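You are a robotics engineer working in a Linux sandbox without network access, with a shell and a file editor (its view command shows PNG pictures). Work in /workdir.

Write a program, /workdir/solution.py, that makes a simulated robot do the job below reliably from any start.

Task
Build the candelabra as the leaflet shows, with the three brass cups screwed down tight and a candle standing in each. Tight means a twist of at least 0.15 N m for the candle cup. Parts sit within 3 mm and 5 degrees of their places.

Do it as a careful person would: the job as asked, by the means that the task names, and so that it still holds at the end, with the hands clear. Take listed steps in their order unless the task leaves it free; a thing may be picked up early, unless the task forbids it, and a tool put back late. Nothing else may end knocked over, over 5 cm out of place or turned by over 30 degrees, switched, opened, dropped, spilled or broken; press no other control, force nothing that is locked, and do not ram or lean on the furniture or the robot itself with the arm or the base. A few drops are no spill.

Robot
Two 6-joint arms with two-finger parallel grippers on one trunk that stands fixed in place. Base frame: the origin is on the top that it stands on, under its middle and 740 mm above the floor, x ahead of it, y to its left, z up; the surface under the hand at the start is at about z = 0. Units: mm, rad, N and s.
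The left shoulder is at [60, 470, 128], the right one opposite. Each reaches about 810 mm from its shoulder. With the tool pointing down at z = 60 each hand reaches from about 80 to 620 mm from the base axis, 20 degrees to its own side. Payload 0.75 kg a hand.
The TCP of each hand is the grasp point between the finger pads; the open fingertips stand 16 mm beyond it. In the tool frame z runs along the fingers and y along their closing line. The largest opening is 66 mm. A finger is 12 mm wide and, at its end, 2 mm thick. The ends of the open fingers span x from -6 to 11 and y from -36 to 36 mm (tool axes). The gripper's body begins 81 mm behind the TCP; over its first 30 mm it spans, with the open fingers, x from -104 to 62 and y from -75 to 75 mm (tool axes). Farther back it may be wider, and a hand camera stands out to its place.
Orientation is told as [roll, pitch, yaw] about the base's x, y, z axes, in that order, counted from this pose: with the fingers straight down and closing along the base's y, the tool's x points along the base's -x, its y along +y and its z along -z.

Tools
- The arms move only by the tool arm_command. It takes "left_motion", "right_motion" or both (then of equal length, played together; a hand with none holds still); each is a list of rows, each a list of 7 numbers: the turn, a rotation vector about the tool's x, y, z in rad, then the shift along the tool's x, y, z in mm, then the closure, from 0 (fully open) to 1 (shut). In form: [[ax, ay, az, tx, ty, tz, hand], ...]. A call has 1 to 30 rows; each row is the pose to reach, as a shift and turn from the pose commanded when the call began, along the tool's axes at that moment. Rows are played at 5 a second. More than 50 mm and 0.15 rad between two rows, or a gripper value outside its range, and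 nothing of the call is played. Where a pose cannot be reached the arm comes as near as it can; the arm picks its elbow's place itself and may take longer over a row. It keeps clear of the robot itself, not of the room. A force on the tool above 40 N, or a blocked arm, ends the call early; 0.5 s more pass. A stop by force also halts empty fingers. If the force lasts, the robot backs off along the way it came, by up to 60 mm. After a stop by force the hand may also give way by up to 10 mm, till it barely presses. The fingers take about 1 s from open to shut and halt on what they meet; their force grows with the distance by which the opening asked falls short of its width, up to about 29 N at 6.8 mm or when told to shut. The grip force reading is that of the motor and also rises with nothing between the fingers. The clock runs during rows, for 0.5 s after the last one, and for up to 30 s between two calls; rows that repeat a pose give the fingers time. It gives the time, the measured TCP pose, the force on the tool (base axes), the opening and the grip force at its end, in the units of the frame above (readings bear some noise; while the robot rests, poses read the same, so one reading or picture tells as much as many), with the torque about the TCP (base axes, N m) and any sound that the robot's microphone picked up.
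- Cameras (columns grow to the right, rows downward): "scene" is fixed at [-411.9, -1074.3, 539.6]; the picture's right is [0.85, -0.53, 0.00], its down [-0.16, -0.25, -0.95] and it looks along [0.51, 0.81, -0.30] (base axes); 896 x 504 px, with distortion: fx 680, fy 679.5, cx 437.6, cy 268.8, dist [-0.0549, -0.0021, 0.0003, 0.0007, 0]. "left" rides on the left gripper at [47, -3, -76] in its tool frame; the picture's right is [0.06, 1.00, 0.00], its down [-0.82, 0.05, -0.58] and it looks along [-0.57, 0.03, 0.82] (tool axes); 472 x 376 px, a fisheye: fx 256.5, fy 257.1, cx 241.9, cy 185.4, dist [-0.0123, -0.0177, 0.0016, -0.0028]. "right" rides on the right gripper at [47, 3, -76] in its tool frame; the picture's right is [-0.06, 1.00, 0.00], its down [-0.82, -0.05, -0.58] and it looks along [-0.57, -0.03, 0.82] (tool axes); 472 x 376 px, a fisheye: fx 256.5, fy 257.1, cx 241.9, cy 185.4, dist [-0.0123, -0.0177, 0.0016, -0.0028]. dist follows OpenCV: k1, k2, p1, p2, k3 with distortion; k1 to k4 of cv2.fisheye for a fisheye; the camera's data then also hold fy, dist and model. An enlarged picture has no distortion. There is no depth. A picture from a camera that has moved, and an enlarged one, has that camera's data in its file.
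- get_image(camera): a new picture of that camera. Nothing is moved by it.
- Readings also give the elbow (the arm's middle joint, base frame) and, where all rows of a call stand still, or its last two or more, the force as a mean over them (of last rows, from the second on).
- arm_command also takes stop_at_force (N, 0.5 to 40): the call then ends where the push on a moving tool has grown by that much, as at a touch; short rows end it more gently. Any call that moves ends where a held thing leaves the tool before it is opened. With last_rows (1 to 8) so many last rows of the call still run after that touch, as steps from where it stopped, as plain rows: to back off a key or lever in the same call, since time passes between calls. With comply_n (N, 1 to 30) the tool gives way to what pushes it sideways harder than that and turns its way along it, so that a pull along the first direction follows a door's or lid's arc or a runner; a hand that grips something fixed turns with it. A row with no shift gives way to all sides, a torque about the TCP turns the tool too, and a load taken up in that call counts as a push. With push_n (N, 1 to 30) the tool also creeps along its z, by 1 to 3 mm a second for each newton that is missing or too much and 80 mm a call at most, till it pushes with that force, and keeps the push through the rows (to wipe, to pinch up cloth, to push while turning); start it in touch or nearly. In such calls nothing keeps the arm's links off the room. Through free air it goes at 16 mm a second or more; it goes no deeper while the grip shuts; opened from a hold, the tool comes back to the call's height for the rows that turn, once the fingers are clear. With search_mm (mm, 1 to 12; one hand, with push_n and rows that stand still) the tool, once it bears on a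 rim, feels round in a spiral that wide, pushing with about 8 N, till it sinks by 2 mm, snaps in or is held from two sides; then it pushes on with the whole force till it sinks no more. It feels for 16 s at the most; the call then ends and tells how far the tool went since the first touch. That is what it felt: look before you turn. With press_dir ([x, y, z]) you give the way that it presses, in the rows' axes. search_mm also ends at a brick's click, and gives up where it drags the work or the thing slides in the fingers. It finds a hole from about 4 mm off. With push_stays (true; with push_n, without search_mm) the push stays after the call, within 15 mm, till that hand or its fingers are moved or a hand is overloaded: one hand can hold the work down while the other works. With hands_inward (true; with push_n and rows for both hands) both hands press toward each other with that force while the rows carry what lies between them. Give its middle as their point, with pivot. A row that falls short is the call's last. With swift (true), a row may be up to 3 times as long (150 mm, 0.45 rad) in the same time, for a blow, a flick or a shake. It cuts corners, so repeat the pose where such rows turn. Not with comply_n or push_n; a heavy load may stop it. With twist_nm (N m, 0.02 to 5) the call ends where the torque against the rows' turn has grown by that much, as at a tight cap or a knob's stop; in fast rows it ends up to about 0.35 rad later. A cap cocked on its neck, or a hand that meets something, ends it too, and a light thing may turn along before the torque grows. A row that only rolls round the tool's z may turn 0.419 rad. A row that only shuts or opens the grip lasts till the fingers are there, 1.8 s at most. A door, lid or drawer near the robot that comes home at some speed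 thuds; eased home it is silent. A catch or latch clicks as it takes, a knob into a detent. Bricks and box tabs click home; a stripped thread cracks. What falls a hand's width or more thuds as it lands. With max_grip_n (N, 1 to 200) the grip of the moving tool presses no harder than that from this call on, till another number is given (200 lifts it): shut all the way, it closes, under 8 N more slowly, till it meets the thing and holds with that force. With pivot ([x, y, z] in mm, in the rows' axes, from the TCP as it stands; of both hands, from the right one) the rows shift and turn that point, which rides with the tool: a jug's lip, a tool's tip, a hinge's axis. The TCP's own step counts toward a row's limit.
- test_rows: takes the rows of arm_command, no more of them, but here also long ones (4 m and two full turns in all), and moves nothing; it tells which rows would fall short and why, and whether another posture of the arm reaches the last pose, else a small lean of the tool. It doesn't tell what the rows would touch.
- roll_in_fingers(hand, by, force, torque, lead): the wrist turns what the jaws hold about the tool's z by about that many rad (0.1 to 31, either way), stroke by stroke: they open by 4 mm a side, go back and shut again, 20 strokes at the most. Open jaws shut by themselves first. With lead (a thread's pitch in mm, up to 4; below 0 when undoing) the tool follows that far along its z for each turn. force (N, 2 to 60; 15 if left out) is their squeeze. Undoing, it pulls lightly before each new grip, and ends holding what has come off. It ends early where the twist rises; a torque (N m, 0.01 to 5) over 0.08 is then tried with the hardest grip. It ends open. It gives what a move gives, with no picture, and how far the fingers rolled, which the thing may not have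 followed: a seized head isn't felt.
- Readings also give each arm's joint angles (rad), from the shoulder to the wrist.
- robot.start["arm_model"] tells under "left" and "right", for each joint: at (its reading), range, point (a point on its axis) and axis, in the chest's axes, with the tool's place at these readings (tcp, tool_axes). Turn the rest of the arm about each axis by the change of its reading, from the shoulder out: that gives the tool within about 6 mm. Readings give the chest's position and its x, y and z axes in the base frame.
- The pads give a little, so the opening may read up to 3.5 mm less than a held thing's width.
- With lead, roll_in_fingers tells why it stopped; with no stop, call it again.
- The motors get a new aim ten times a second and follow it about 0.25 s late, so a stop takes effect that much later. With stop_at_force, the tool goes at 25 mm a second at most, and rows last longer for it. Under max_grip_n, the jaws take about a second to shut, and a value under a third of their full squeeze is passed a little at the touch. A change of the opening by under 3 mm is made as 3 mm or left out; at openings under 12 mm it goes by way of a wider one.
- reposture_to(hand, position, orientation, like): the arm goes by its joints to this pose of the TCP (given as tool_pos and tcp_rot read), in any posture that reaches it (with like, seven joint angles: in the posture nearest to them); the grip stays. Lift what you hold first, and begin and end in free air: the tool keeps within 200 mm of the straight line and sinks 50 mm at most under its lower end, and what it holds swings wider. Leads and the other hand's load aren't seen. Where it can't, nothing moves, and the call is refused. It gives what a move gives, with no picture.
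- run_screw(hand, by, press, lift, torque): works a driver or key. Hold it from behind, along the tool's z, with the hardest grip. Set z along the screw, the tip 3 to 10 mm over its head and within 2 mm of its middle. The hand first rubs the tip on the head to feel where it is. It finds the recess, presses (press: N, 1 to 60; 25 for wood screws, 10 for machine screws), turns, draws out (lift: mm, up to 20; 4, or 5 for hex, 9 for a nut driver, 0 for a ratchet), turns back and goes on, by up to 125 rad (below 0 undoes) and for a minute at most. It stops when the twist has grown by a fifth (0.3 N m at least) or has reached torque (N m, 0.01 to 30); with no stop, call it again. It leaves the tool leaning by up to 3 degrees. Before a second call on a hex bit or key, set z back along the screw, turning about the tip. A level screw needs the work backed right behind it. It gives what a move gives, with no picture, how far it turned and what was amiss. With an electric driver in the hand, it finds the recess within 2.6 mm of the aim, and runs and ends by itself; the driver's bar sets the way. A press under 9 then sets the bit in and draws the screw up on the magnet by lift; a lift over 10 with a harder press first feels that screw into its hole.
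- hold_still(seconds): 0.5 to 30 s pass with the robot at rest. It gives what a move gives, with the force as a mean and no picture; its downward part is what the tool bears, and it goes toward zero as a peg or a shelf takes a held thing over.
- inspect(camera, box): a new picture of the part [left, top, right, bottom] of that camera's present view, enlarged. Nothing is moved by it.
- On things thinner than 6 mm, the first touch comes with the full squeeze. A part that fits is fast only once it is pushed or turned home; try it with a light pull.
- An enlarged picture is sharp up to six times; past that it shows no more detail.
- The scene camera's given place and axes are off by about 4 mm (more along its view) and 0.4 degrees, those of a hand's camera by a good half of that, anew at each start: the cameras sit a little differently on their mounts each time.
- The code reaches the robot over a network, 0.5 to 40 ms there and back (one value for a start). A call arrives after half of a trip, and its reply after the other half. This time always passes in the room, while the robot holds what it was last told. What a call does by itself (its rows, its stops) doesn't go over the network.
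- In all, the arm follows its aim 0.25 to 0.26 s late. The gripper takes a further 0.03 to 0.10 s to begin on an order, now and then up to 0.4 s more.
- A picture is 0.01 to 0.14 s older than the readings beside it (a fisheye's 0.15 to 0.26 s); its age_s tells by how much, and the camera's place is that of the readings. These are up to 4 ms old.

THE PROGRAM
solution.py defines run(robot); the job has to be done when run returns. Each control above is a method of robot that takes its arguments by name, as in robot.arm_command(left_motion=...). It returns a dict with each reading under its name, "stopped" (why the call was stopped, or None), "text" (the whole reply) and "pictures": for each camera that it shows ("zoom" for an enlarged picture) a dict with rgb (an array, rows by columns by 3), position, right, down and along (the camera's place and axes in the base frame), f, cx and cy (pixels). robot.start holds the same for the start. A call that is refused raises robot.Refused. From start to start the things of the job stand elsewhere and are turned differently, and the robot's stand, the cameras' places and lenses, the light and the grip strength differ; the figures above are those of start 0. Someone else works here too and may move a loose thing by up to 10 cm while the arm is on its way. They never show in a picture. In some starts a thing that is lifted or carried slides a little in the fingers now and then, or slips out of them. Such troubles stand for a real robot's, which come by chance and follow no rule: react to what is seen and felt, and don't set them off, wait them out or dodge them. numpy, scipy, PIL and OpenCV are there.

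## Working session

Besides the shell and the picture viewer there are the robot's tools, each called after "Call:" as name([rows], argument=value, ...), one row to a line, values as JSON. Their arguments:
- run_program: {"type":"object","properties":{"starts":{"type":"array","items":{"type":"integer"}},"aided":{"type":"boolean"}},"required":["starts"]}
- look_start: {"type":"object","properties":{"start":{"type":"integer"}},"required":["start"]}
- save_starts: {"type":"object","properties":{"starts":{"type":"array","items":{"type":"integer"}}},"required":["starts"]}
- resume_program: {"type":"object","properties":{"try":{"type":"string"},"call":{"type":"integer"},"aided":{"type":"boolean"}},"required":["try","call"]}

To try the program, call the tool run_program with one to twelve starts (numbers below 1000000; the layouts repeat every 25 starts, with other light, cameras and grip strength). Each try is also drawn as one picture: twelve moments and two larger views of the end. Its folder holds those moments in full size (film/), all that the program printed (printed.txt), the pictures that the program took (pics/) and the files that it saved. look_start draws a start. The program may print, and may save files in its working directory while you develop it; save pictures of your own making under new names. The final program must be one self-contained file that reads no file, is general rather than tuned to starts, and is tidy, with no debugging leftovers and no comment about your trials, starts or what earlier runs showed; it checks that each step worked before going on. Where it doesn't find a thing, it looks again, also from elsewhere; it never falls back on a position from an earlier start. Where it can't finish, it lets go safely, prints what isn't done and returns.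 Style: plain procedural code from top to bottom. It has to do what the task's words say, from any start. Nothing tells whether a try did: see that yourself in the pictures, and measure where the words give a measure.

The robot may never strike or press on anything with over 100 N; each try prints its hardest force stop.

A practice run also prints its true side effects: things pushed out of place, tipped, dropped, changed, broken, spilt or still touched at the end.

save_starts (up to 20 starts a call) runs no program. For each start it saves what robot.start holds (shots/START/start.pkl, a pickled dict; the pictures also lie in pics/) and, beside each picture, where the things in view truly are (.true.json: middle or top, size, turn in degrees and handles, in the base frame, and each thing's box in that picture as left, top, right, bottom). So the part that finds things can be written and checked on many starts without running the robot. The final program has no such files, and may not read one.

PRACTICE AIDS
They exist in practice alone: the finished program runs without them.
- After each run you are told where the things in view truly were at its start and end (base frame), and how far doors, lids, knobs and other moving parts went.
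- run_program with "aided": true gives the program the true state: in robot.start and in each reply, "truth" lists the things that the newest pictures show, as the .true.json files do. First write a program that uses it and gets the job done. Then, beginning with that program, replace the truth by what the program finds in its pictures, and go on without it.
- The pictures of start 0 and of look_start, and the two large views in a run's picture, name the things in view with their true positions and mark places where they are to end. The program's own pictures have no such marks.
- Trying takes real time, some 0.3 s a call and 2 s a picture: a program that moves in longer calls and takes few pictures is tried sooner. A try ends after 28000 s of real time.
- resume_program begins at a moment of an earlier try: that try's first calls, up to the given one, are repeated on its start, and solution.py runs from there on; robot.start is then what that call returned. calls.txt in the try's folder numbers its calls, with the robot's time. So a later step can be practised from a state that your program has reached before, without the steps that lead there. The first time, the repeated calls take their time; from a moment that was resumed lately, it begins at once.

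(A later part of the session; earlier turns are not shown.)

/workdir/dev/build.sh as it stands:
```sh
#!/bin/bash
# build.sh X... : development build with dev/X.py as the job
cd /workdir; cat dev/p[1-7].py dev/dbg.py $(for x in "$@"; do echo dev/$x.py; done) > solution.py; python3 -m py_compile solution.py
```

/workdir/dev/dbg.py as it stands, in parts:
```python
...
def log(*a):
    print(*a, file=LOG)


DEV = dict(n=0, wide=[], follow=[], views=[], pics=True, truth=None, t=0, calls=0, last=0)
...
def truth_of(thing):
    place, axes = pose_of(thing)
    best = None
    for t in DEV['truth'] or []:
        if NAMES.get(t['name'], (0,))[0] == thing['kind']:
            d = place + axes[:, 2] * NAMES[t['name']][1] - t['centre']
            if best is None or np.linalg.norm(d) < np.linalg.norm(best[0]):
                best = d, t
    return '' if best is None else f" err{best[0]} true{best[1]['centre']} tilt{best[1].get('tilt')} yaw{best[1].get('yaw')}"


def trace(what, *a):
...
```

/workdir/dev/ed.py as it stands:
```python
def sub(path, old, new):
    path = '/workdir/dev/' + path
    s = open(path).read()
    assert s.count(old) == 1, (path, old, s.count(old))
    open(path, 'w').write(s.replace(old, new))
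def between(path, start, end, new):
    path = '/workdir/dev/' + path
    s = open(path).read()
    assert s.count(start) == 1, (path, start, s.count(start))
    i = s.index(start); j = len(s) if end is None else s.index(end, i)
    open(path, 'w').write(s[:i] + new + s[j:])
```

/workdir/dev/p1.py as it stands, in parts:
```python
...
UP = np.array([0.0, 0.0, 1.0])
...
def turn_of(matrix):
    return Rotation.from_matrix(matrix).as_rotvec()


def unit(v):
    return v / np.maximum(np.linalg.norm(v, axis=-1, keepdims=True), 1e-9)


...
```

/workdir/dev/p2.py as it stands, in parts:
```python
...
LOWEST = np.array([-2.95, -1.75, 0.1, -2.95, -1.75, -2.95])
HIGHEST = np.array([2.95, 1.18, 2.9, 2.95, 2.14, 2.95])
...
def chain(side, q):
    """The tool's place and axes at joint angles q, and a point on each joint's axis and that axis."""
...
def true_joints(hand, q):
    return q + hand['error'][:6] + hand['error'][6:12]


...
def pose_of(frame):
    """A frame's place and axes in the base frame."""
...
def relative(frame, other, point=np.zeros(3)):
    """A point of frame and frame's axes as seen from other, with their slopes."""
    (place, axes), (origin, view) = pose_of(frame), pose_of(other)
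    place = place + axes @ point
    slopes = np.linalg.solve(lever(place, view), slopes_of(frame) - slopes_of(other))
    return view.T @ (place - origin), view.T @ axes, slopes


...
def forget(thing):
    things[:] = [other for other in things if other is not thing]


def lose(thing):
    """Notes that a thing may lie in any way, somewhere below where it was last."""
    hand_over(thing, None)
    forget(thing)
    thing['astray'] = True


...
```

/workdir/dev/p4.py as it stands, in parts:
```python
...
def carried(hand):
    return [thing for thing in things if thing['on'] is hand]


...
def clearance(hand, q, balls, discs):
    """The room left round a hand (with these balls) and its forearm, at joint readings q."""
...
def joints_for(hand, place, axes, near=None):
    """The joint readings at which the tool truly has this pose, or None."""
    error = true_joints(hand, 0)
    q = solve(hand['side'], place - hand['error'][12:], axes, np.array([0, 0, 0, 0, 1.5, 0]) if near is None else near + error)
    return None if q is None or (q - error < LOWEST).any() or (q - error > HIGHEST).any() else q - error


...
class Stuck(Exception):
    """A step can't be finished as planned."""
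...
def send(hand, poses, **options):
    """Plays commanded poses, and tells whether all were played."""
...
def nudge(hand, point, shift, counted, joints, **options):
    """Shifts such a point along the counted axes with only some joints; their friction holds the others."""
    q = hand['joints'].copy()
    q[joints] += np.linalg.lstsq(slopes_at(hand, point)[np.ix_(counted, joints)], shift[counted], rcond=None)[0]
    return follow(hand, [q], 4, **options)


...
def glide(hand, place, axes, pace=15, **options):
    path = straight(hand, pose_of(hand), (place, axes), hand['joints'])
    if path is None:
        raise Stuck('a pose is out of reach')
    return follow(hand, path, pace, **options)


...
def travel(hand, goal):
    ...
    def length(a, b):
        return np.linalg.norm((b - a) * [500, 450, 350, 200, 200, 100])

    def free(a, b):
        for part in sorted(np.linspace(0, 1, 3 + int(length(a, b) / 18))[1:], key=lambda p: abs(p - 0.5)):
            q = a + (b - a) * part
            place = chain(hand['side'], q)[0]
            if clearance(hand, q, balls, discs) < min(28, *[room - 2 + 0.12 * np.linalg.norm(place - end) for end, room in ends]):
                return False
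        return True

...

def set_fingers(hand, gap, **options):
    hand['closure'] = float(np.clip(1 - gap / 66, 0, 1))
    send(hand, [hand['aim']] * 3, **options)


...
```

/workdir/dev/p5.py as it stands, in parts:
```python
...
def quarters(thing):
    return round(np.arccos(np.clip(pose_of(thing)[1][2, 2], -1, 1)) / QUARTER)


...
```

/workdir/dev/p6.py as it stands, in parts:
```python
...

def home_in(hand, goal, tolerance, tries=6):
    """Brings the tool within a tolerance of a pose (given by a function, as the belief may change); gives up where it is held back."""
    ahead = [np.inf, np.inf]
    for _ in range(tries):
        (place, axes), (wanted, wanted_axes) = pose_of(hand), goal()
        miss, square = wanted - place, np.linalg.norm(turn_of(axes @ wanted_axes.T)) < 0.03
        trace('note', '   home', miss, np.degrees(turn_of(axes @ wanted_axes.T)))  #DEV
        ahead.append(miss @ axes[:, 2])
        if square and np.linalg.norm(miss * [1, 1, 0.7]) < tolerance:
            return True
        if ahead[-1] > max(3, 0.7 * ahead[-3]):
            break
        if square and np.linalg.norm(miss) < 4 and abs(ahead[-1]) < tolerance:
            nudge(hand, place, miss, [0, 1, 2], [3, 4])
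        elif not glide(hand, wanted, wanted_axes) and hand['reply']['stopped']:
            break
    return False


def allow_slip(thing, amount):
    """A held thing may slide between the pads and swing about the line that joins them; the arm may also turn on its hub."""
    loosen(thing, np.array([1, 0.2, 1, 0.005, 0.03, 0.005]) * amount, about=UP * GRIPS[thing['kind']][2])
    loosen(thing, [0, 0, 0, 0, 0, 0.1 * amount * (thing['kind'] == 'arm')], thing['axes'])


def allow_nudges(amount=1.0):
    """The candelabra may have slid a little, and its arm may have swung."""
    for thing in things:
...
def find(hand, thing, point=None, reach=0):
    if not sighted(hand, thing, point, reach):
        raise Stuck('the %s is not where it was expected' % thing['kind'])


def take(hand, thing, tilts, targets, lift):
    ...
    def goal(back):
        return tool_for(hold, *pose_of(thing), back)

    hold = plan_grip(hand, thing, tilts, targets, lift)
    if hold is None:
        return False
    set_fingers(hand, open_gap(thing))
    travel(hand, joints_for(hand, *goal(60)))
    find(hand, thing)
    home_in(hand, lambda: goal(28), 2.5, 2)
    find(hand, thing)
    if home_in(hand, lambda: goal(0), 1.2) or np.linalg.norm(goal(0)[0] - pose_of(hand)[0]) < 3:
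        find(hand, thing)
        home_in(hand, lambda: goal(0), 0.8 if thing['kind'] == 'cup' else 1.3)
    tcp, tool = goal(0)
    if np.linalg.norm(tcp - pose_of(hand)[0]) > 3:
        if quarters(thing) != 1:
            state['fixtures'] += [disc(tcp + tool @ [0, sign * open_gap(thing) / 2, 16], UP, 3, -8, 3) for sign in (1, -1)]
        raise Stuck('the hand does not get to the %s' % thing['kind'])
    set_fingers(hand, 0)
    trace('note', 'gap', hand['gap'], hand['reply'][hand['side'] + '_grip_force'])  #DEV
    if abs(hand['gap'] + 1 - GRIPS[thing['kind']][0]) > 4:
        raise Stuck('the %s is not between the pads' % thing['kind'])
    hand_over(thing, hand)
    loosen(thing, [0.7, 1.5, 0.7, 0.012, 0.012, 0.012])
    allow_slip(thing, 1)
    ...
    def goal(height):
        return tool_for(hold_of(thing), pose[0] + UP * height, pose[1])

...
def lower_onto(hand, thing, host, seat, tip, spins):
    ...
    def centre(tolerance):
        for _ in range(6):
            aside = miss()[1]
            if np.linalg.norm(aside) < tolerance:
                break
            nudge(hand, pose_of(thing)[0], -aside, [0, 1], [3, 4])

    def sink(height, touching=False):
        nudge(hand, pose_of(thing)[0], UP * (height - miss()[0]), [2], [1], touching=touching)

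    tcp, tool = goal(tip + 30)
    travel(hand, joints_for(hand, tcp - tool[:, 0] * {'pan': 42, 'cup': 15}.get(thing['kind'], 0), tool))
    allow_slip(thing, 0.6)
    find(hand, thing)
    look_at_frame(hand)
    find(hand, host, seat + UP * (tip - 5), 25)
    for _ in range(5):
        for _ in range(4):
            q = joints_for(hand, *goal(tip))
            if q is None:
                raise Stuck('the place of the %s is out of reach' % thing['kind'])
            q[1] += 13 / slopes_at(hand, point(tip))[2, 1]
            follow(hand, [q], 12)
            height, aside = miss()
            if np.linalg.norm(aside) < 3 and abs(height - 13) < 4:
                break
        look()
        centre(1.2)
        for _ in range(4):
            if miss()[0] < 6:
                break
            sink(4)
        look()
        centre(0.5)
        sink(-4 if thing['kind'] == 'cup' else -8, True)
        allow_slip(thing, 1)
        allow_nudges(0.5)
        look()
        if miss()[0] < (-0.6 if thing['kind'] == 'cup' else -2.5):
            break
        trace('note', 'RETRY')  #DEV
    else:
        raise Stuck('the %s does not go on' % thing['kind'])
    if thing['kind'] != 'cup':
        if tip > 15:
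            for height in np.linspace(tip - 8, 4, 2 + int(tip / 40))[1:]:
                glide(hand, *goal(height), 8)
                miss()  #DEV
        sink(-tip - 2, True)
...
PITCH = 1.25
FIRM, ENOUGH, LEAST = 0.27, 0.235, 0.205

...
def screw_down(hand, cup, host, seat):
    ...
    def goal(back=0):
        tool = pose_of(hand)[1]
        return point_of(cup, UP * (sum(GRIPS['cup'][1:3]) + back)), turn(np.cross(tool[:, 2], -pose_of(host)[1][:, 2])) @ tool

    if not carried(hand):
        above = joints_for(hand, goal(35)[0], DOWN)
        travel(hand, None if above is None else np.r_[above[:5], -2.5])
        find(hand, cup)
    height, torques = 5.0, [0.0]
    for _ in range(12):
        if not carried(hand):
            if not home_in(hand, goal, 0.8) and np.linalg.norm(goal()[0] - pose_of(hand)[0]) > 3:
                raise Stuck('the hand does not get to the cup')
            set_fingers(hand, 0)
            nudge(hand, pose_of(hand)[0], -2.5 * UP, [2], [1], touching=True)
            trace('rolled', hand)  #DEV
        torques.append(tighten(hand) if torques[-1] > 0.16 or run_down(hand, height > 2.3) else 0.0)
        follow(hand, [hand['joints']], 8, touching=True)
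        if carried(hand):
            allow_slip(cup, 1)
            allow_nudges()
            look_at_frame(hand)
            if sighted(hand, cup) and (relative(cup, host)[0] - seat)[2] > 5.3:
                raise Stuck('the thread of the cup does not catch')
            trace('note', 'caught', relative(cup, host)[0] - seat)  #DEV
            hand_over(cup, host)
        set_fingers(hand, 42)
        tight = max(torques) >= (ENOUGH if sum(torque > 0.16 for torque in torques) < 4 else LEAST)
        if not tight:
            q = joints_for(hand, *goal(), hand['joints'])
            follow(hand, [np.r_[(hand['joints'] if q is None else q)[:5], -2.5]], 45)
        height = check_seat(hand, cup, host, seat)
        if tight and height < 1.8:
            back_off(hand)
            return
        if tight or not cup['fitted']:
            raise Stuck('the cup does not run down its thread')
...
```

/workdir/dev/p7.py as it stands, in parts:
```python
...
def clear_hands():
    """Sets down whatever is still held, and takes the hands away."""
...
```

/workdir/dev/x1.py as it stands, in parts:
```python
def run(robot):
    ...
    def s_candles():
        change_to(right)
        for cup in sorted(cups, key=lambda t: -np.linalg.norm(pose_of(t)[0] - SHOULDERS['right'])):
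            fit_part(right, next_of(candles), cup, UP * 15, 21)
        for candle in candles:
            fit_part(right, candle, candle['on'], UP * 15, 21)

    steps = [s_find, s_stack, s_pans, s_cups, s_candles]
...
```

```bash
cd /workdir && grep -B16 -m2 "RETRY" runs/028_start30/log.txt | cut -c1-150 | grep -v " foot ok" | tail -24; echo; awk '/^\[(86[5-9]|87|88|89)/' runs/028_start39/log.txt | grep -v "^\[8[789]\]" | cut -c1-150 | head -48
```

```text
[314]   offset [-0.8  0.4  7.8] [0.2 0.1] [0.1, -0.9, 0.1]
[315]   offset [1.2 1.2 7.7] [-0.2  0.1] [1.3, -3.7, -0.1]
[316]   offset [-1.2  0.   7.7] [0.3 0.2] [0.1, 1.2, -2.2]
[317]   offset [0.8 1.  8. ] [-0.2  0.2] [2.0, -4.3, 0.9]
[317]   offset [ 0.1 -0.6  7.9] [0.2 0.5] [4.6, -9.8, 3.6]
[319]  see#133 l pan ok q0.86 s0 sh0.7 mv[-0.  0.  0.][-0. -0. -0.] d101 err[-9.  -2.9 -1.4] true[273.0, 44.0, 172.0] tilt1 yaw90.0
[319]   offset [-0.  -2.4 -1.9] [ 0.2 -0.6] [-5.1, 11.1, 5.2]
[319] RETRY
--
[322]   offset [ 0.2 -0.3 14.3] [-0.4  1.9] [6.5, -13.5, 3.1]
[323]   offset [-0.4  2.7 13.7] [-0.3  1.5] [-0.8, 4.6, -4.8]
[324]   offset [-1.   1.7 13.8] [-0.   1.7] [2.9, -6.0, 1.0]
[324]   offset [-1.   1.7 13.8] [-0.   1.7] [2.9, -6.0, 1.0]
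[324]   offset [-1.   1.7 13.8] [-0.   1.7] [2.9, -6.0, 1.0]
[326]   offset [-1.   0.4  5.9] [0.2 0.8] [-1.3, 1.1, 1.5]
[326]  see#137 l pan ok q0.86 s0 sh0.8 mv[-0. -0.  0.][ 0. -0. -0.] d101 err[-9.4 -3.2 -1.1] true[272.0, 46.0, 179.0] tilt1 yaw90.0
[326]   offset [-1.3 -0.9  5.3] [0.1 0.8] [-1.3, 1.1, 1.5]
[328]   offset [-0.3  2.6  6.5] [-0.2  0.3] [-4.0, 7.5, -4.5]
[328]   offset [-0.7  0.9  6.6] [0.2 0.7] [-2.7, 3.9, -2.9]
[329]   offset [-0.6  0.8  6.8] [0.1 0.8] [-3.2, 4.7, -3.1]
[329]   offset [-0.6  0.8  6.8] [0.1 0.8] [-3.2, 4.7, -3.1]
[331]  see#139 l pan ok q0.88 s0 sh0.8 mv[ 0.  0. -0.][ 0. -0. -0.] d101 err[-8.7 -2.7 -1.8] true[273.0, 43.0, 173.0] tilt0 yaw90.0
[331]   offset [ 0.4 -3.4 -1.3] [0.1 0.2] [-3.5, 8.1, 6.8]
[331] RETRY

[868]  see#256 l cup ok q0.87 s0 sh1.0 mv[-0.  -0.   0.1][0. 0. 0.] d100 err[ 9.  -7.3  1.9] true[340.0, 112.0, 195.0] tilt0 yaw132.0
[868]  see#257 l foot ok q0.94 s0 sh0.9 mv[-0.9 -0.2 -0. ][ 0. -0. -0.] d276 err[ 8.6 -5.5 -0. ] true[255.0, 49.0, 83.0] tilt0 yaw-73.0
[868]  see#258 l arm ok q0.78 s0 sh1.0 mv[-0.2  0.1  0.1][ 0.1 -0.1  0. ] d160 err[ 8.  -5.6 -0.1] true[256.0, 49.0, 125.0] tilt0 yaw34.0
[868]  see#259 l arm ok q0.71 s0 sh0.7 mv[-0.1  0.4 -0.4][-0.1 -0.1 -0.1] d144 err[ 8.1 -5.6 -0.1] true[256.0, 49.0, 125.0] tilt0 yaw34.0
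[871]   offset [ 0.4  0.9 14.5] [ 0.2 -1.5] [9.1, -11.9, 2.7]
[871]  see#260 l arm NO q0.40 s0 sh0.5 mv[ 0.2 -0.1  0.1][-0.  0.  0.] d134 err[ 8.2 -5.6 -0.1] true[256.0, 49.0, 125.0] tilt0 yaw34.0
[871]  see#261 l cup ok q0.87 s0 sh1.0 mv[ 0.  0. -0.][-0. -0. -0.] d100 err[ 7.5 -7.4  0.9] true[332.0, 101.0, 181.0] tilt1 yaw132.0
[871]   offset [ 0.3  0.1 14.4] [ 0.1 -1.4] [9.1, -11.9, 2.7]
[873]   offset [ 0.3  0.3 13.5] [ 0.2 -1.6] [4.8, -5.4, 1.5]
[873]   offset [ 0.3  0.3 13.5] [ 0.2 -1.6] [4.8, -5.4, 1.5]
[873]   offset [ 0.3  0.3 13.5] [ 0.2 -1.6] [4.8, -5.4, 1.5]
[874]   offset [-0.4  0.3  5.3] [ 0.  -0.5] [0.0, 1.4, 1.6]
[874]  see#262 l arm NO err[ 8.2 -5.6 -0.1] true[256.0, 49.0, 125.0] tilt0 yaw34.0
[874]  see#263 l cup ok q0.89 s0 sh1.0 mv[ 0.   0.  -0.1][-0.  0.  0.] d100 err[ 8.1 -7.6  1.6] true[331.0, 100.0, 171.0] tilt0 yaw132.0
[874]   offset [-0.3 -0.8  5.1] [ 0.  -0.4] [0.0, 1.4, 1.6]
[876]   offset [-1.2  1.7  5. ] [ 0.1 -0.1] [0.8, -0.9, -1.0]
[877]   offset [-1.3  1.6  5.1] [ 0.1 -0.1] [-0.6, 1.4, -1.2]
[877]   offset [ 0.  -0.1  5.1] [ 0.1 -0.6] [3.0, -4.4, 1.7]
[877]   offset [ 0.  -0.1  5.1] [ 0.1 -0.6] [3.0, -4.4, 1.7]
[879]  see#264 l arm ok q0.73 s0 sh0.4 mv[ 0.4 -0.2  0.2][ 0.   0.2 -0.2] d121 err[ 8.2 -5.6 -0.1] true[256.0, 49.0, 125.0] tilt0 yaw34.0
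[879]  see#265 l cup ok q0.89 s0 sh1.0 mv[ 0.  0. -0.][-0.  0.  0.] d100 err[ 8.  -7.1  1.4] true[331.0, 99.0, 166.0] tilt0 yaw132.0
[879]   offset [-0.2 -1.4 -0. ] [0.1 0.1] [-3.0, 5.6, 6.0]
[879] RETRY
[881]   offset [-1.4  1.6 10.8] [ 0.3 -1.2] [4.8, -6.1, -2.4]
[881]  see#266 l arm NO q0.44 s1 sh0.4 mv[0.5 0.2 0.3][-0.   0.1  0.1] d131 err[ 8.2 -6.7 -0.1] true[256.0, 50.0, 125.0] tilt0 yaw34.0
[881]  see#267 l cup ok q0.88 s0 sh1.0 mv[-0.   0.   0.1][-0.  -0.2 -0.1] d100 err[ 8.4 -7.6  1.5] true[329.0, 102.0, 177.0] tilt2 yaw131.0
[881]   offset [-1.5  0.8 11. ] [ 0.3 -1.4] [4.8, -6.1, -2.4]
[881]   offset [-1.5  0.8 11. ] [ 0.3 -1.4] [4.8, -6.1, -2.4]
[881]   offset [-1.5  0.8 11. ] [ 0.3 -1.4] [4.8, -6.1, -2.4]
[884]   offset [-1.4  0.8  3.3] [ 0.2 -0.4] [-4.2, 6.6, -2.3]
[884]  see#268 l arm NO err[ 8.2 -6.7 -0.1] true[256.0, 50.0, 125.0] tilt0 yaw34.0
[884]  see#269 l cup ok q0.89 s0 sh1.0 mv[ 0.  0. -0.][-0.  -0.1 -0.1] d100 err[ 7.6 -6.9  1.3] true[330.0, 100.0, 169.0] tilt1 yaw131.0
[884]   offset [-1.6 -0.2  2.8] [ 0.2 -0.4] [-4.2, 6.6, -2.3]
[886]   offset [-0.5  1.4  2.9] [ 0.6 -0.4] [-3.1, 4.5, -5.5]
[886]   offset [-0.   0.1  2.9] [ 0.5 -0.8] [6.5, -8.9, 3.3]
[886]   offset [-0.   0.1  2.9] [ 0.5 -0.8] [6.5, -8.9, 3.3]
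[888]  see#270 l arm ok q0.72 s0 sh0.4 mv[1.1 0.5 0.5][-0.   0.3 -0.4] d122 err[ 8.2 -6.7 -0.1] true[256.0, 50.0, 125.0] tilt0 yaw34.0
[888]  see#271 l cup ok q0.89 s0 sh1.0 mv[-0.  0.  0.][-0.1 -0.1 -0.1] d100 err[ 8.3 -6.8  0.9] true[330.0, 99.0, 167.0] tilt1 yaw132.0
[888]   offset [-0.1 -2.2  0.5] [ 0.5 -0.6] [-5.7, 8.5, 3.6]
[888] RETRY
[890]   offset [-1.4  1.1 13. ] [ 0.1 -1.3] [5.2, -7.0, -0.3]
[890]  see#272 l arm ok q0.53 s0 sh0.4 mv[-0.2 -0.   0.1][ 0.  0. -0.] d134 err[ 8.1 -6.4 -0.1] true[256.0, 50.0, 125.0] tilt0 yaw34.0
[890]  see#273 l cup ok q0.89 s0 sh1.0 mv[-0.  0. -0.][ 0.  -0.1 -0. ] d100 err[ 7.9 -6.8  1.8] true[329.0, 102.0, 179.0] tilt1 yaw132.0
[890]   offset [-1.6  0.6 13.4] [ 0.2 -1.4] [5.2, -7.0, -0.3]
[890]   offset [-1.6  0.6 13.4] [ 0.2 -1.4] [5.2, -7.0, -0.3]
[890]   offset [-1.6  0.6 13.4] [ 0.2 -1.4] [5.2, -7.0, -0.3]
[893]   offset [-1.1 -0.   5.1] [ 0.1 -0.5] [-3.6, 6.4, -2.2]
[893]  see#274 l arm NO err[ 8.2 -6.4 -0.1] true[256.0, 50.0, 125.0] tilt0 yaw34.0
```

```bash
cd /workdir/dev && python3 - <<'EOF'
from ed import *
between('p6.py', "def home_in(", "def allow_slip", '''def home_in(hand, goal, tolerance, tries=6):
    """Brings the tool within a tolerance of a pose (given by a function, as the belief may change); gives up where it is held back."""
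    ahead = [np.inf, np.inf]
    for _ in range(tries):
        (place, axes), (wanted, wanted_axes) = pose_of(hand), goal()
        miss, square = (wanted - place) @ axes, np.linalg.norm(turn_of(axes @ wanted_axes.T)) < 0.03
        trace('note', '   home', miss, np.degrees(turn_of(axes @ wanted_axes.T)))  #DEV
        ahead.append(miss[2])
        level = square and abs(miss[2]) < 0.7 + 1.2 * tolerance
        if level and np.linalg.norm(miss[:2]) < tolerance:
            return True
        if min(ahead[-2:]) > 3 and ahead[-1] > 0.7 * ahead[-3] > 2:
            break
        if level and np.linalg.norm(miss) < 4:
            nudge(hand, place, wanted - place, [0, 1, 2], [3, 4])
        elif not glide(hand, wanted, wanted_axes) and hand['reply']['stopped']:
            break
    return False


def arrive(hand, goal, tolerance):
    """Homes in on a pose, with a second try, and tells whether the tool is at least near it."""
    return any(home_in(hand, goal, tolerance, tries) or np.linalg.norm(goal()[0] - pose_of(hand)[0]) < 3 for tries in (6, 2)
               if tries == 6 or not hand['reply']['stopped'])


''')
sub('p6.py', '''    if home_in(hand, lambda: goal(0), 1.2) or np.linalg.norm(goal(0)[0] - pose_of(hand)[0]) < 3:
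        find(hand, thing)
        home_in(hand, lambda: goal(0), 0.8 if thing['kind'] == 'cup' else 1.3)
    tcp, tool = goal(0)
    if np.linalg.norm(tcp - pose_of(hand)[0]) > 3:
        if quarters(thing) != 1:
''', '''    arrived = arrive(hand, lambda: goal(0), 1.2)
    if arrived:
        find(hand, thing)
    if not (arrived and arrive(hand, lambda: goal(0), 0.8 if thing['kind'] == 'cup' else 1.2)):
        tcp, tool = goal(0)
        if quarters(thing) != 1:
''')
sub('p6.py', "if not home_in(hand, goal, 0.8) and np.linalg.norm(goal()[0] - pose_of(hand)[0]) > 3:", "if not arrive(hand, goal, 0.8):")
sub('p6.py', "    height, torques = 5.0, [0.0]\n", "    height, torques = (relative(cup, host)[0] - seat)[2], [0.0]\n")
sub('p6.py', "        tight = max(torques) >= (ENOUGH if sum(torque > 0.16 for torque in torques) < 4 else LEAST)\n",
    "        tight = max(torques) >= max(LEAST, FIRM - 0.017 * sum(torque > 0.16 for torque in torques))\n")
sub('p6.py', "FIRM, ENOUGH, LEAST = 0.27, 0.235, 0.205", "FIRM, LEAST = 0.27, 0.2")
sub('p6.py', "            aside = miss()[1]\n", "            aside = miss()[1] + drift\n")
sub('p6.py', "    find(hand, host, seat + UP * (tip - 5), 25)\n    for _ in range(5):", "    find(hand, host, seat + UP * (tip - 5), 25)\n    drift = np.zeros(3)\n    for _ in range(5):")
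sub('p6.py', '''        if miss()[0] < (-0.6 if thing['kind'] == 'cup' else -2.5):
            break
''', '''        height, aside = miss()
        if height < (-0.6 if thing['kind'] == 'cup' else -2.5):
            break
        drift += 0.7 * unit(aside)
''')
between('p4.py', "    def free(a, b):", "def set_fingers", '''    def free(a, b, margin):
        for part in sorted(np.linspace(0, 1, 3 + int(length(a, b) / 18))[1:], key=lambda p: abs(p - 0.5)):
            q = a + (b - a) * part
            place = chain(hand['side'], q)[0]
            if clearance(hand, q, balls, discs) < min(margin, *[room - 2 + margin / 230 * np.linalg.norm(place - end) for end, room in ends]):
                return False
        return True

    def exits(q):
        """Postures straight above, and straight behind, a posture."""
        place, axes = chain(hand['side'], true_joints(hand, q))[:2]
        shifts = [UP * height for height in (40, 90, 150, 220)] + [-axes[:, 2] * back for back in (40, 90)]
        return [q] + [found for shift in shifts if (found := joints_for(hand, place + hand['error'][12:] + shift, axes, q)) is not None]

    random, firsts, lasts = np.random.default_rng(0), exits(start), exits(goal)
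    ways = [[]] + [[a, b] for a in firsts for b in lasts]
    for _ in range(200):
        middle = start + (goal - start) * random.random() + random.normal(size=6) * [0.2, 0.35, 0.3, 0.2, 0.3, 0.2] - [0, 0.2, 0, 0, 0, 0]
        ways.append([random.choice(firsts), np.clip(middle, LOWEST, HIGHEST), random.choice(lasts)])
    ways.sort(key=lambda way: sum(map(length, [start] + way, way + [goal])))
    for margin in (28, 14):
        for way in ways:
            if all(free(a, b, margin) for a, b in zip([start] + way, way + [goal])):
                trace('note', 'way', margin, len(way), [round(room) for _, room in ends])  #DEV
                if not follow(hand, way + [goal], 30 if carried(hand) else 40) and hand['reply']['stopped']:
                    raise Stuck('the way was blocked')
                return True
    raise Stuck('there is no free way')


''')
EOF
cat > drop.py <<'EOF'


import os
START = int(os.getcwd().split('start')[-1])
RNG = np.random.default_rng(START)
DROPS = dict(PLAN[START % len(PLAN)])
_follow, _fit = follow, fit_part


def follow(hand, path, pace, touching=False, **options):
    load = carried(hand)
    if pace == 30 and load and load[0]['kind'] in DROPS:
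        kind = load[0]['kind']
        DROPS[kind] -= 1
        if DROPS[kind] == 0:
            qs = np.array([hand['joints']] + list(path))
            s = np.r_[0, np.cumsum(np.linalg.norm(np.diff(qs[:, :3], axis=0), axis=1) + 1e-6)]
            at = RNG.uniform(0.2, 0.85) * s[-1]
            _follow(hand, [q for q, k in zip(qs[1:], s[1:]) if k < at] + [np.array([np.interp(at, s, c) for c in qs.T])], pace)
            log('DROP', kind, pose_of(load[0])[0])
            lose(load[0])
            set_fingers(hand, 66)
            send(hand, [hand['aim']] * 8)
            raise Stuck('dropped on purpose')
    return _follow(hand, path, pace, touching, **options)


def fit_part(hand, thing, host, *a):
    try:
        if host['fitted']:
            _fit(hand, thing, host, *a)
    except Stuck as trouble:
        if thing['kind'] in ('stem', 'collar', 'arm'):
            raise
        log('GAVE UP', trouble)
        print('GAVE UP', trouble)
        clear_hands()
        thing['place'] = thing['place'] + [0, 1e4, 0]
        forget(thing)
EOF
cat > plan.py <<'EOF'

PLAN = [dict(stem=1, candle=1, cup=3), dict(collar=1, pan=3, candle=2), dict(arm=1, cup=2, candle=3), dict(pan=3, cup=1, candle=1)]
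EOF
cd ..; python3 - <<'EOF'
import sys; sys.path.insert(0, 'dev')
from ed import *
sub('x1.py', "        for candle in candles:\n            fit_part(right, candle, candle['on'], UP * 15, 21)", "        for candle in candles:\n            if candle['fitted']:\n                fit_part(right, candle, candle['on'], UP * 15, 21)")
sub('dbg.py', "tilt{best[1].get('tilt')}", "tilt{best[1].get('tilt')}/{np.degrees(np.arccos(np.clip(axes[2, 2], -1, 1))):.0f}")
EOF
bash dev/build.sh x1 plan drop
```

```text
(no output)
```

Call:
run_program(starts=[0,1,2,3], aided=true)

```text
start 0: the program ran to its end; ended at 1379 s after 1075 calls; force stops 0; side effects: none; picture: runs/029_start0/film.png
truly, at the start (base frame, mm): candelabra foot middle [242.0, 92.0, 83.0], turned -114.0 degrees; china stem middle [195.0, -250.0, 50.0], turned 180.0 degrees; brass collar middle [204.0, -384.0, 19.0], turned -177.0 degrees; brass arm middle [270.0, -310.0, 42.0], turned -90.0 degrees; drip pan middle [219.0, 449.0, 19.0], turned -179.0 degrees; dinner candle middle [365.0, -285.0, 78.0], turned 180.0 degrees; drip pan middle [224.0, 374.0, 19.0], turned 176.0 degrees; dinner candle middle [365.0, -345.0, 78.0], turned 180.0 degrees; drip pan middle [215.0, 304.0, 19.0], turned 178.0 degrees; dinner candle middle [365.0, -405.0, 78.0], turned 180.0 degrees; candle cup middle [282.0, 435.0, 30.0], turned 180.0 degrees; candle cup middle [282.0, 350.0, 30.0], turned 180.0 degrees; candle cup middle [282.0, 265.0, 30.0], turned 180.0 degrees; leaflet middle [441.0, 364.0, 133.0], turned -90.0 degrees
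truly, at the end (base frame, mm): candelabra foot middle [260.0, 44.0, 83.0], turned -103.0 degrees; china stem middle [260.0, 44.0, 71.0], turned 140.0 degrees; brass collar middle [260.0, 44.0, 116.0], turned 5.0 degrees; brass arm middle [260.0, 44.0, 125.0], turned 28.0 degrees; drip pan middle [339.0, 85.0, 143.0], turned -174.0 degrees; dinner candle middle [427.0, -226.0, 10.0], turned -110.0 degrees; drip pan middle [180.0, 2.0, 143.0], turned 31.0 degrees; dinner candle middle [181.0, 2.0, 227.0], turned -52.0 degrees; drip pan middle [260.0, 44.0, 159.0], turned 145.0 degrees; dinner candle middle [365.0, -405.0, 78.0], turned 180.0 degrees; candle cup middle [334.0, 260.0, 15.0], turned -2.0 degrees; candle cup middle [180.0, 2.0, 160.0], turned -73.0 degrees; candle cup middle [260.0, 44.0, 176.0], turned -80.0 degrees; leaflet middle [442.0, 364.0, 133.0], turned -90.0 degrees
Setback: dropped on purpose
Setback: the pan slipped out of the fingers
Setback: dropped on purpose
Setback: there is no room to grip the cup
Setback: there is no room to grip the cup
Setback: there is no room to grip the cup
Setback: there is no room to grip the cup
Setback: there is no room to grip the cup
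Setback: there is no room to grip the cup
GAVE UP the cup could not be fitted
Setback: dropped on purpose
Setback: there is no room to grip the candle
Setback: there is no room to grip the candle
Setback: there is no room to grip the candle
Setback: there is no room to grip the candle
Setback: there is no room to grip the candle
Setback: there is no room to grip the candle
GAVE UP the candle could not be fitted
DONE

start 1: the program ran to its end; ended at 1391 s after 1146 calls; force stops 0; side effects: none; picture: runs/029_start1/film.png
truly, at the start (base frame, mm): candelabra foot middle [298.0, 180.0, 83.0], turned -75.0 degrees; china stem middle [245.0, -200.0, 50.0], turned 180.0 degrees; brass collar middle [261.0, -255.0, 19.0], turned -178.0 degrees; brass arm middle [320.0, -260.0, 42.0], turned -90.0 degrees; drip pan middle [269.0, 472.0, 19.0], turned -174.0 degrees; dinner candle middle [415.0, -235.0, 78.0], turned 180.0 degrees; drip pan middle [248.0, 400.0, 19.0], turned 180.0 degrees; dinner candle middle [415.0, -295.0, 78.0], turned 180.0 degrees; drip pan middle [248.0, 315.0, 19.0], turned 180.0 degrees; dinner candle middle [415.0, -355.0, 78.0], turned 180.0 degrees; candle cup middle [332.0, 485.0, 30.0], turned 180.0 degrees; candle cup middle [332.0, 400.0, 30.0], turned 180.0 degrees; candle cup middle [332.0, 315.0, 30.0], turned 180.0 degrees; leaflet middle [571.0, 378.0, 133.0], turned -109.0 degrees
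truly, at the end (base frame, mm): candelabra foot middle [261.0, 44.0, 83.0], turned -95.0 degrees; china stem middle [260.0, 44.0, 72.0], turned 153.0 degrees; brass collar middle [261.0, 45.0, 116.0], turned -141.0 degrees; brass arm middle [260.0, 44.0, 125.0], turned -161.0 degrees; drip pan middle [176.0, 15.0, 143.0], turned 138.0 degrees; dinner candle middle [345.0, 74.0, 227.0], turned -46.0 degrees; drip pan middle [346.0, 74.0, 143.0], turned -129.0 degrees; dinner candle middle [261.0, 43.0, 243.0], turned 31.0 degrees; drip pan middle [260.0, 44.0, 159.0], turned 53.0 degrees; dinner candle middle [176.0, 14.0, 227.0], turned 154.0 degrees; candle cup middle [176.0, 14.0, 160.0], turned 165.0 degrees; candle cup middle [345.0, 74.0, 160.0], turned -89.0 degrees; candle cup middle [261.0, 44.0, 176.0], turned -104.0 degrees; leaflet middle [571.0, 378.0, 133.0], turned -109.0 degrees; jar medallion middle [210.0, 700.0, 16.0], turned -90.0 degrees
Setback: dropped on purpose
Setback: dropped on purpose
Setback: dropped on purpose
Setback: there is no room to put the candle down
DONE

start 2: the program ran to its end; ended at 1286 s after 732 calls; force stops 0; side effects: none; picture: runs/029_start2/film.png
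truly, at the start (base frame, mm): candelabra foot middle [281.0, 79.0, 83.0], turned -75.0 degrees; china stem middle [245.0, -250.0, 50.0], turned 180.0 degrees; brass collar middle [267.0, -345.0, 19.0], turned -164.0 degrees; brass arm middle [320.0, -310.0, 42.0], turned -90.0 degrees; drip pan middle [248.0, 435.0, 19.0], turned 180.0 degrees; dinner candle middle [415.0, -285.0, 78.0], turned 180.0 degrees; drip pan middle [248.0, 350.0, 19.0], turned 180.0 degrees; dinner candle middle [415.0, -345.0, 78.0], turned 180.0 degrees; drip pan middle [275.0, 271.0, 19.0], turned -178.0 degrees; dinner candle middle [415.0, -405.0, 78.0], turned 180.0 degrees; candle cup middle [332.0, 435.0, 30.0], turned 180.0 degrees; candle cup middle [332.0, 350.0, 30.0], turned 180.0 degrees; candle cup middle [332.0, 265.0, 30.0], turned 180.0 degrees; leaflet middle [662.0, 374.0, 133.0], turned -89.0 degrees
truly, at the end (base frame, mm): candelabra foot middle [257.0, 43.0, 83.0], turned -73.0 degrees; china stem middle [257.0, 43.0, 72.0], turned -102.0 degrees; brass collar middle [257.0, 44.0, 116.0], turned -156.0 degrees; brass arm middle [345.0, -190.0, 24.0], turned -58.0 degrees; drip pan middle [248.0, 435.0, 19.0], turned 180.0 degrees; dinner candle middle [415.0, -285.0, 78.0], turned 180.0 degrees; drip pan middle [248.0, 350.0, 19.0], turned 180.0 degrees; dinner candle middle [415.0, -345.0, 78.0], turned 180.0 degrees; drip pan middle [275.0, 271.0, 19.0], turned -178.0 degrees; dinner candle middle [415.0, -405.0, 78.0], turned 180.0 degrees; candle cup middle [332.0, 435.0, 30.0], turned 180.0 degrees; candle cup middle [332.0, 350.0, 30.0], turned 180.0 degrees; candle cup middle [332.0, 265.0, 30.0], turned 180.0 degrees; jar medallion middle [210.0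, 650.0, 16.0], turned -90.0 degrees
Setback: dropped on purpose
Setback: a arm was not found
Setback: a arm was not found
Setback: a arm was not found
Setback: a arm was not found
Setback: a arm was not found
Setback: a arm was not found
FAILED s_stack Stuck('the arm could not be fitted')

start 3: the program ran to its end; ended at 1903 s after 1594 calls; force stops 0; side effects: none; picture: runs/029_start3/film.png
truly, at the start (base frame, mm): candelabra foot middle [268.0, 102.0, 83.0], turned -89.0 degrees; china stem middle [245.0, -250.0, 50.0], turned 180.0 degrees; brass collar middle [264.0, -322.0, 19.0], turned 175.0 degrees; brass arm middle [320.0, -310.0, 42.0], turned -90.0 degrees; drip pan middle [248.0, 435.0, 19.0], turned 180.0 degrees; dinner candle middle [415.0, -285.0, 78.0], turned 180.0 degrees; drip pan middle [248.0, 350.0, 19.0], turned 180.0 degrees; dinner candle middle [415.0, -345.0, 78.0], turned 180.0 degrees; drip pan middle [248.0, 265.0, 19.0], turned 180.0 degrees; dinner candle middle [415.0, -405.0, 78.0], turned 180.0 degrees; candle cup middle [332.0, 435.0, 30.0], turned 180.0 degrees; candle cup middle [332.0, 350.0, 30.0], turned 180.0 degrees; candle cup middle [332.0, 265.0, 30.0], turned 180.0 degrees; leaflet middle [588.0, 347.0, 133.0], turned -75.0 degrees
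truly, at the end (base frame, mm): candelabra foot middle [256.0, 40.0, 83.0], turned -100.0 degrees; china stem middle [256.0, 41.0, 72.0], turned 160.0 degrees; brass collar middle [256.0, 40.0, 116.0], turned -72.0 degrees; brass arm middle [256.0, 41.0, 125.0], turned 32.0 degrees; drip pan middle [331.0, 89.0, 144.0], turned 52.0 degrees; dinner candle middle [417.0, 44.0, 10.0], turned -60.0 degrees; drip pan middle [180.0, -7.0, 143.0], turned 85.0 degrees; dinner candle middle [180.0, -8.0, 227.0], turned -42.0 degrees; drip pan middle [256.0, 41.0, 160.0], turned 105.0 degrees; dinner candle middle [415.0, -405.0, 78.0], turned 180.0 degrees; candle cup middle [332.0, 89.0, 160.0], turned -60.0 degrees; candle cup middle [180.0, -7.0, 160.0], turned -83.0 degrees; candle cup middle [248.0, 124.0, 14.0], turned 31.0 degrees; jar medallion middle [210.0, 650.0, 16.0], turned -90.0 degrees; leaflet middle [588.0, 347.0, 133.0], turned -75.0 degrees; brass bridge middle [120.0, 650.0, 24.0], turned -90.0 degrees
Setback: dropped on purpose
Setback: dropped on purpose
Setback: a cup was not found
Setback: a cup was not found
Setback: a cup was not found
Setback: a cup was not found
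Setback: a cup was not found
Setback: a cup was not found
GAVE UP the cup could not be fitted
Setback: dropped on purpose
Setback: there is no room to grip the candle
Setback: there is no room to grip the candle
Setback: there is no room to grip the candle
Setback: there is no room to grip the candle
Setback: there is no room to grip the candle
Setback: there is no room to grip the candle
GAVE UP the candle could not be fitted
DONE
```

```bash
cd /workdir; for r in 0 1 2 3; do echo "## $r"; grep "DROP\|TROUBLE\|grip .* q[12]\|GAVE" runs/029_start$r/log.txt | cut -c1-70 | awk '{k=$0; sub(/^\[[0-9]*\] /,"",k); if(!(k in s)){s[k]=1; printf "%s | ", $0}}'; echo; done
cat > dev/wides.py <<'EOF'
import pickle, cv2, numpy as np, sys
ims = []
for spec in sys.argv[2:]:
    run, k = spec.split(':')
    w = pickle.load(open(f'/workdir/runs/{run}/dev.pkl', 'rb'))['wide']
    if k == '?':
        print(run, [(i, x['side'][0], *np.round(x['station']).astype(int).tolist()) for i, x in enumerate(w)][:30]); continue
    im = cv2.imdecode(w[int(k)]['pic']['png'], 1)[::-1, ::-1, ::-1].copy()
    cv2.putText(im, spec, (5, 20), 0, 0.6, (0, 255, 0), 2)
    ims.append(cv2.resize(im, (440, 440)))
if ims:
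    n = int(sys.argv[1])
    ims += [ims[0] * 0] * (-len(ims) % n)
    cv2.imwrite('/workdir/dev/a.png', np.vstack([np.hstack(ims[i:i + n]) for i in range(0, len(ims), n)]))
EOF
python3 dev/wides.py 3 '029_start0:?' '029_start2:?' '029_start3:?' | cut -c1-700
```

```text
## 0
DROP stem [220.9 -49.1 155.6] | [170] TROUBLE dropped on purpose | [247] grip stem q1 cost 2.9 40.10704565915762 | [505] TROUBLE the pan slipped out of the fingers | DROP cup [327.  274.5 189.3] | [962] grip cup q1 cost inf None | [967] TROUBLE there is no room to grip the cup | GAVE UP the cup could not be fitted | DROP candle [ 349.  -202.2   73.5] | [1162] grip candle q1 cost inf None | [1168] TROUBLE there is no room to grip the candle | GAVE UP the candle could not be fitted | 
## 1
DROP collar [282.7 -68.7 148.3] | [219] TROUBLE dropped on purpose | DROP pan [278.4 121.2 238.6] | DROP candle [ 385.7 -174.8   92.3] | [1166] grip candle q1 cost inf None | [1166] grip candle q1 cost 5.4 110.05352282957882 | [1231] grip candle q1 cost 4.8 69.94647717042118 | [1249] TROUBLE there is no room to put the candle down | 
## 2
DROP arm [ 322.2 -206.5  174.1] | [257] TROUBLE dropped on purpose | [420] TROUBLE a arm was not found | 
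## 3
DROP pan [307.6 322.4 176.3] | [391] TROUBLE dropped on purpose | DROP cup [336.9 253.8 199.8] | [596] TROUBLE a cup was not found | GAVE UP the cup could not be fitted | DROP candle [351.7   1.  182.3] | [1689] grip candle q1 cost inf None | [1696] TROUBLE there is no room to grip the candle | GAVE UP the candle could not be fitted | 
029_start0 [(0, 'l', 260, 120), (1, 'l', 265, 375), (2, 'r', 305, -295), (3, 'r', 305, -295), (4, 'r', 221, -49), (5, 'r', 221, -49), (6, 'r', 221, 81), (7, 'r', 221, -179), (8, 'r', 351, -49), (9, 'r', 91, -49), (10, 'l', 225, 448), (11, 'l', 327, 274), (12, 'l', 336, 276), (13, 'l', 336, 276), (14, 'l', 334, 277), (15, 'l', 336, 276), (16, 'l', 335, 277), (17, 'r', 349, -202), (18, 'r', 359, -205), (19, 'r', 359, -205), (20, 'r', 359, -205), (21, 'r', 359, -205), (22, 'r', 359, -205)]
029_start2 [(0, 'l', 260, 120), (1, 'l', 265, 375), (2, 'r', 305, -295), (3, 'r', 305, -295), (4, 'r', 322, -206), (5, 'r', 322, -206), (6, 'r', 322, -76), (7, 'r', 322, -336), (8, 'r', 452, -206), (9, 'r', 192, -206), (10, 'r', 452, 14), (11, 'r', 452, -426), (12, 'r', 222, 14), (13, 'r', 222, -426), (14, 'r', 322, -206), (15, 'r', 322, -206), (16, 'r', 322, -206), (17, 'r', 322, -76), (18, 'r', 322, -336), (19, 'r', 452, -206), (20, 'r', 192, -206), (21, 'r', 452, 14), (22, 'r', 452, -426), (23, 'r', 222, 14), (24, 'r', 222, -426), (25, 'r', 322, -206), (26, 'r', 322, -206), (27, 'r', 322, -206), (28, 'r', 322, -76), (29, 'r', 322, -336)]
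029_start3 [(0, 'l', 260, 120), (1, 'l', 265, 375), (2, 'r', 305, -295), (3, 'r', 305, -295), (4, 'l', 308, 322), (5, 'l', 337, 254), (6, 'l', 337, 254), (7, 'l', 337, 384), (8, 'l', 337, 124), (9, 'l', 467, 254), (10, 'l', 207, 254), (11, 'l', 467, 474), (12, 'l', 467, 34), (13, 'l', 237, 474), (14, 'l', 237, 34), (15, 'l', 337, 254), (16, 'l', 337, 254), (17, 'l', 337, 254), (18, 'l', 337, 384), (19, 'l', 337, 124), (20, 'l', 467, 254), (21, 'l', 207, 254), (22, 'l', 467, 474), (23, 'l', 467, 34), (24, 'l', 237, 474), (25, 'l', 237, 34), (26, 'l', 337, 254), (27, 'l', 337, 254), (28, 'l', 337, 254), (29, 'l', 337, 384)]
```

```bash
cd /workdir && python3 dev/wides.py 3 029_start0:11 029_start0:17 029_start2:4 029_start3:8 029_start0:4 029_start3:-1; grep -A32 "DROP stem" runs/029_start0/log.txt | grep -v "foot ok\|way " | cut -c1-140 | head -22
```

```text
DROP stem [220.9 -49.1 155.6]
NEWKEY {'heard': 'thud'}
[170] TROUBLE dropped on purpose
[182] try stem 0.63 at [221.  17.  82.] [ 0.  0. -1.]
[182]  see#74 r stem NO q0.30 s7 sh1.0 mv[4.7 8.7 4.7][ 8.6 -3.  -2.8] d451 err[182.1 164.9  19.2] true[39.0, -148.0, 25.0] tilt77/180 yaw12
[182] try stem 0.61 at [253.  -2.   5.] [0. 0. 1.]
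[182]  see#75 r stem NO q0.24 s5 sh1.0 mv[ 6.1  2.  -0.6][ 7.  -7.5 -7.2] d450 err[213.5 146.   17.2] true[39.0, -148.0, 25.0] tilt77/0 yaw1
[182] try stem 0.58 at [237. -40.  31.] [0.7 0.7 0. ]
[182]  see#76 r stem NO q0.14 s6 sh1.0 mv[7.2 7.  9. ][ 1.5 -3.   3.2] d466 err[224.5 134.2   6.3] true[39.0, -148.0, 25.0] tilt77/90 yaw125
[182] try stem 0.55 at [224.  13.   6.] [0. 0. 1.]
[182]  see#77 r stem NO q0.18 s4 sh1.0 mv[-2.4  6.  12. ][5.9 0.4 0.4] d458 err[185.  160.9  18.1] true[39.0, -148.0, 25.0] tilt77/0 yaw125.
[182] try stem 0.52 at [208. -28.  32.] [0.4 0.9 0. ]
[182]  see#78 r stem NO q0.16 s8 sh1.0 mv[5.6 8.4 5. ][  3.    9.  -10.9] d458 err[183.6 154.8   6.6] true[39.0, -148.0, 25.0] tilt77/90 yaw
[182] try stem 0.52 at [267.  -7.  80.] [ 0.  0. -1.]
[182]  see#79 r stem NO q0.22 s0 sh1.0 mv[ 0.5 -0.1  1.7][-0.2  1.5  1.4] d455 err[228.3 141.3  17.8] true[39.0, -148.0, 25.0] tilt77/180 ya
[193] try stem 0.70 at [233.  10.   5.] [0. 0. 1.]
[193]  see#80 r stem NO q0.26 s1 sh1.0 mv[-1.9  3.9  2.4][ 4.9 -0.5 -0.4] d452 err[193.9 157.9  17.6] true[39.0, -148.0, 25.0] tilt77/0 yaw1
[193] try stem 0.63 at [276.  -7.  81.] [ 0.  0. -1.]
[193]  see#81 r stem NO q0.20 s0 sh1.0 mv[ 0.1 -1.1  0.9][-0.2 -0.6 -0.6] d441 err[236.8 141.3  18.9] true[39.0, -148.0, 25.0] tilt77/180 ya
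[193] try stem 0.58 at [247.  -2.   7.] [0. 0. 1.]
[193]  see#82 r stem NO q0.26 s6 sh1.0 mv[-7.2  0.7 -3.7][9.  8.4 8.3] d439 err[207.6 146.5  19.1] true[39.0, -148.0, 25.0] tilt77/0 yaw125.
[193] try stem 0.53 at [300. -34.  33.] [0. 1. 0.]
```

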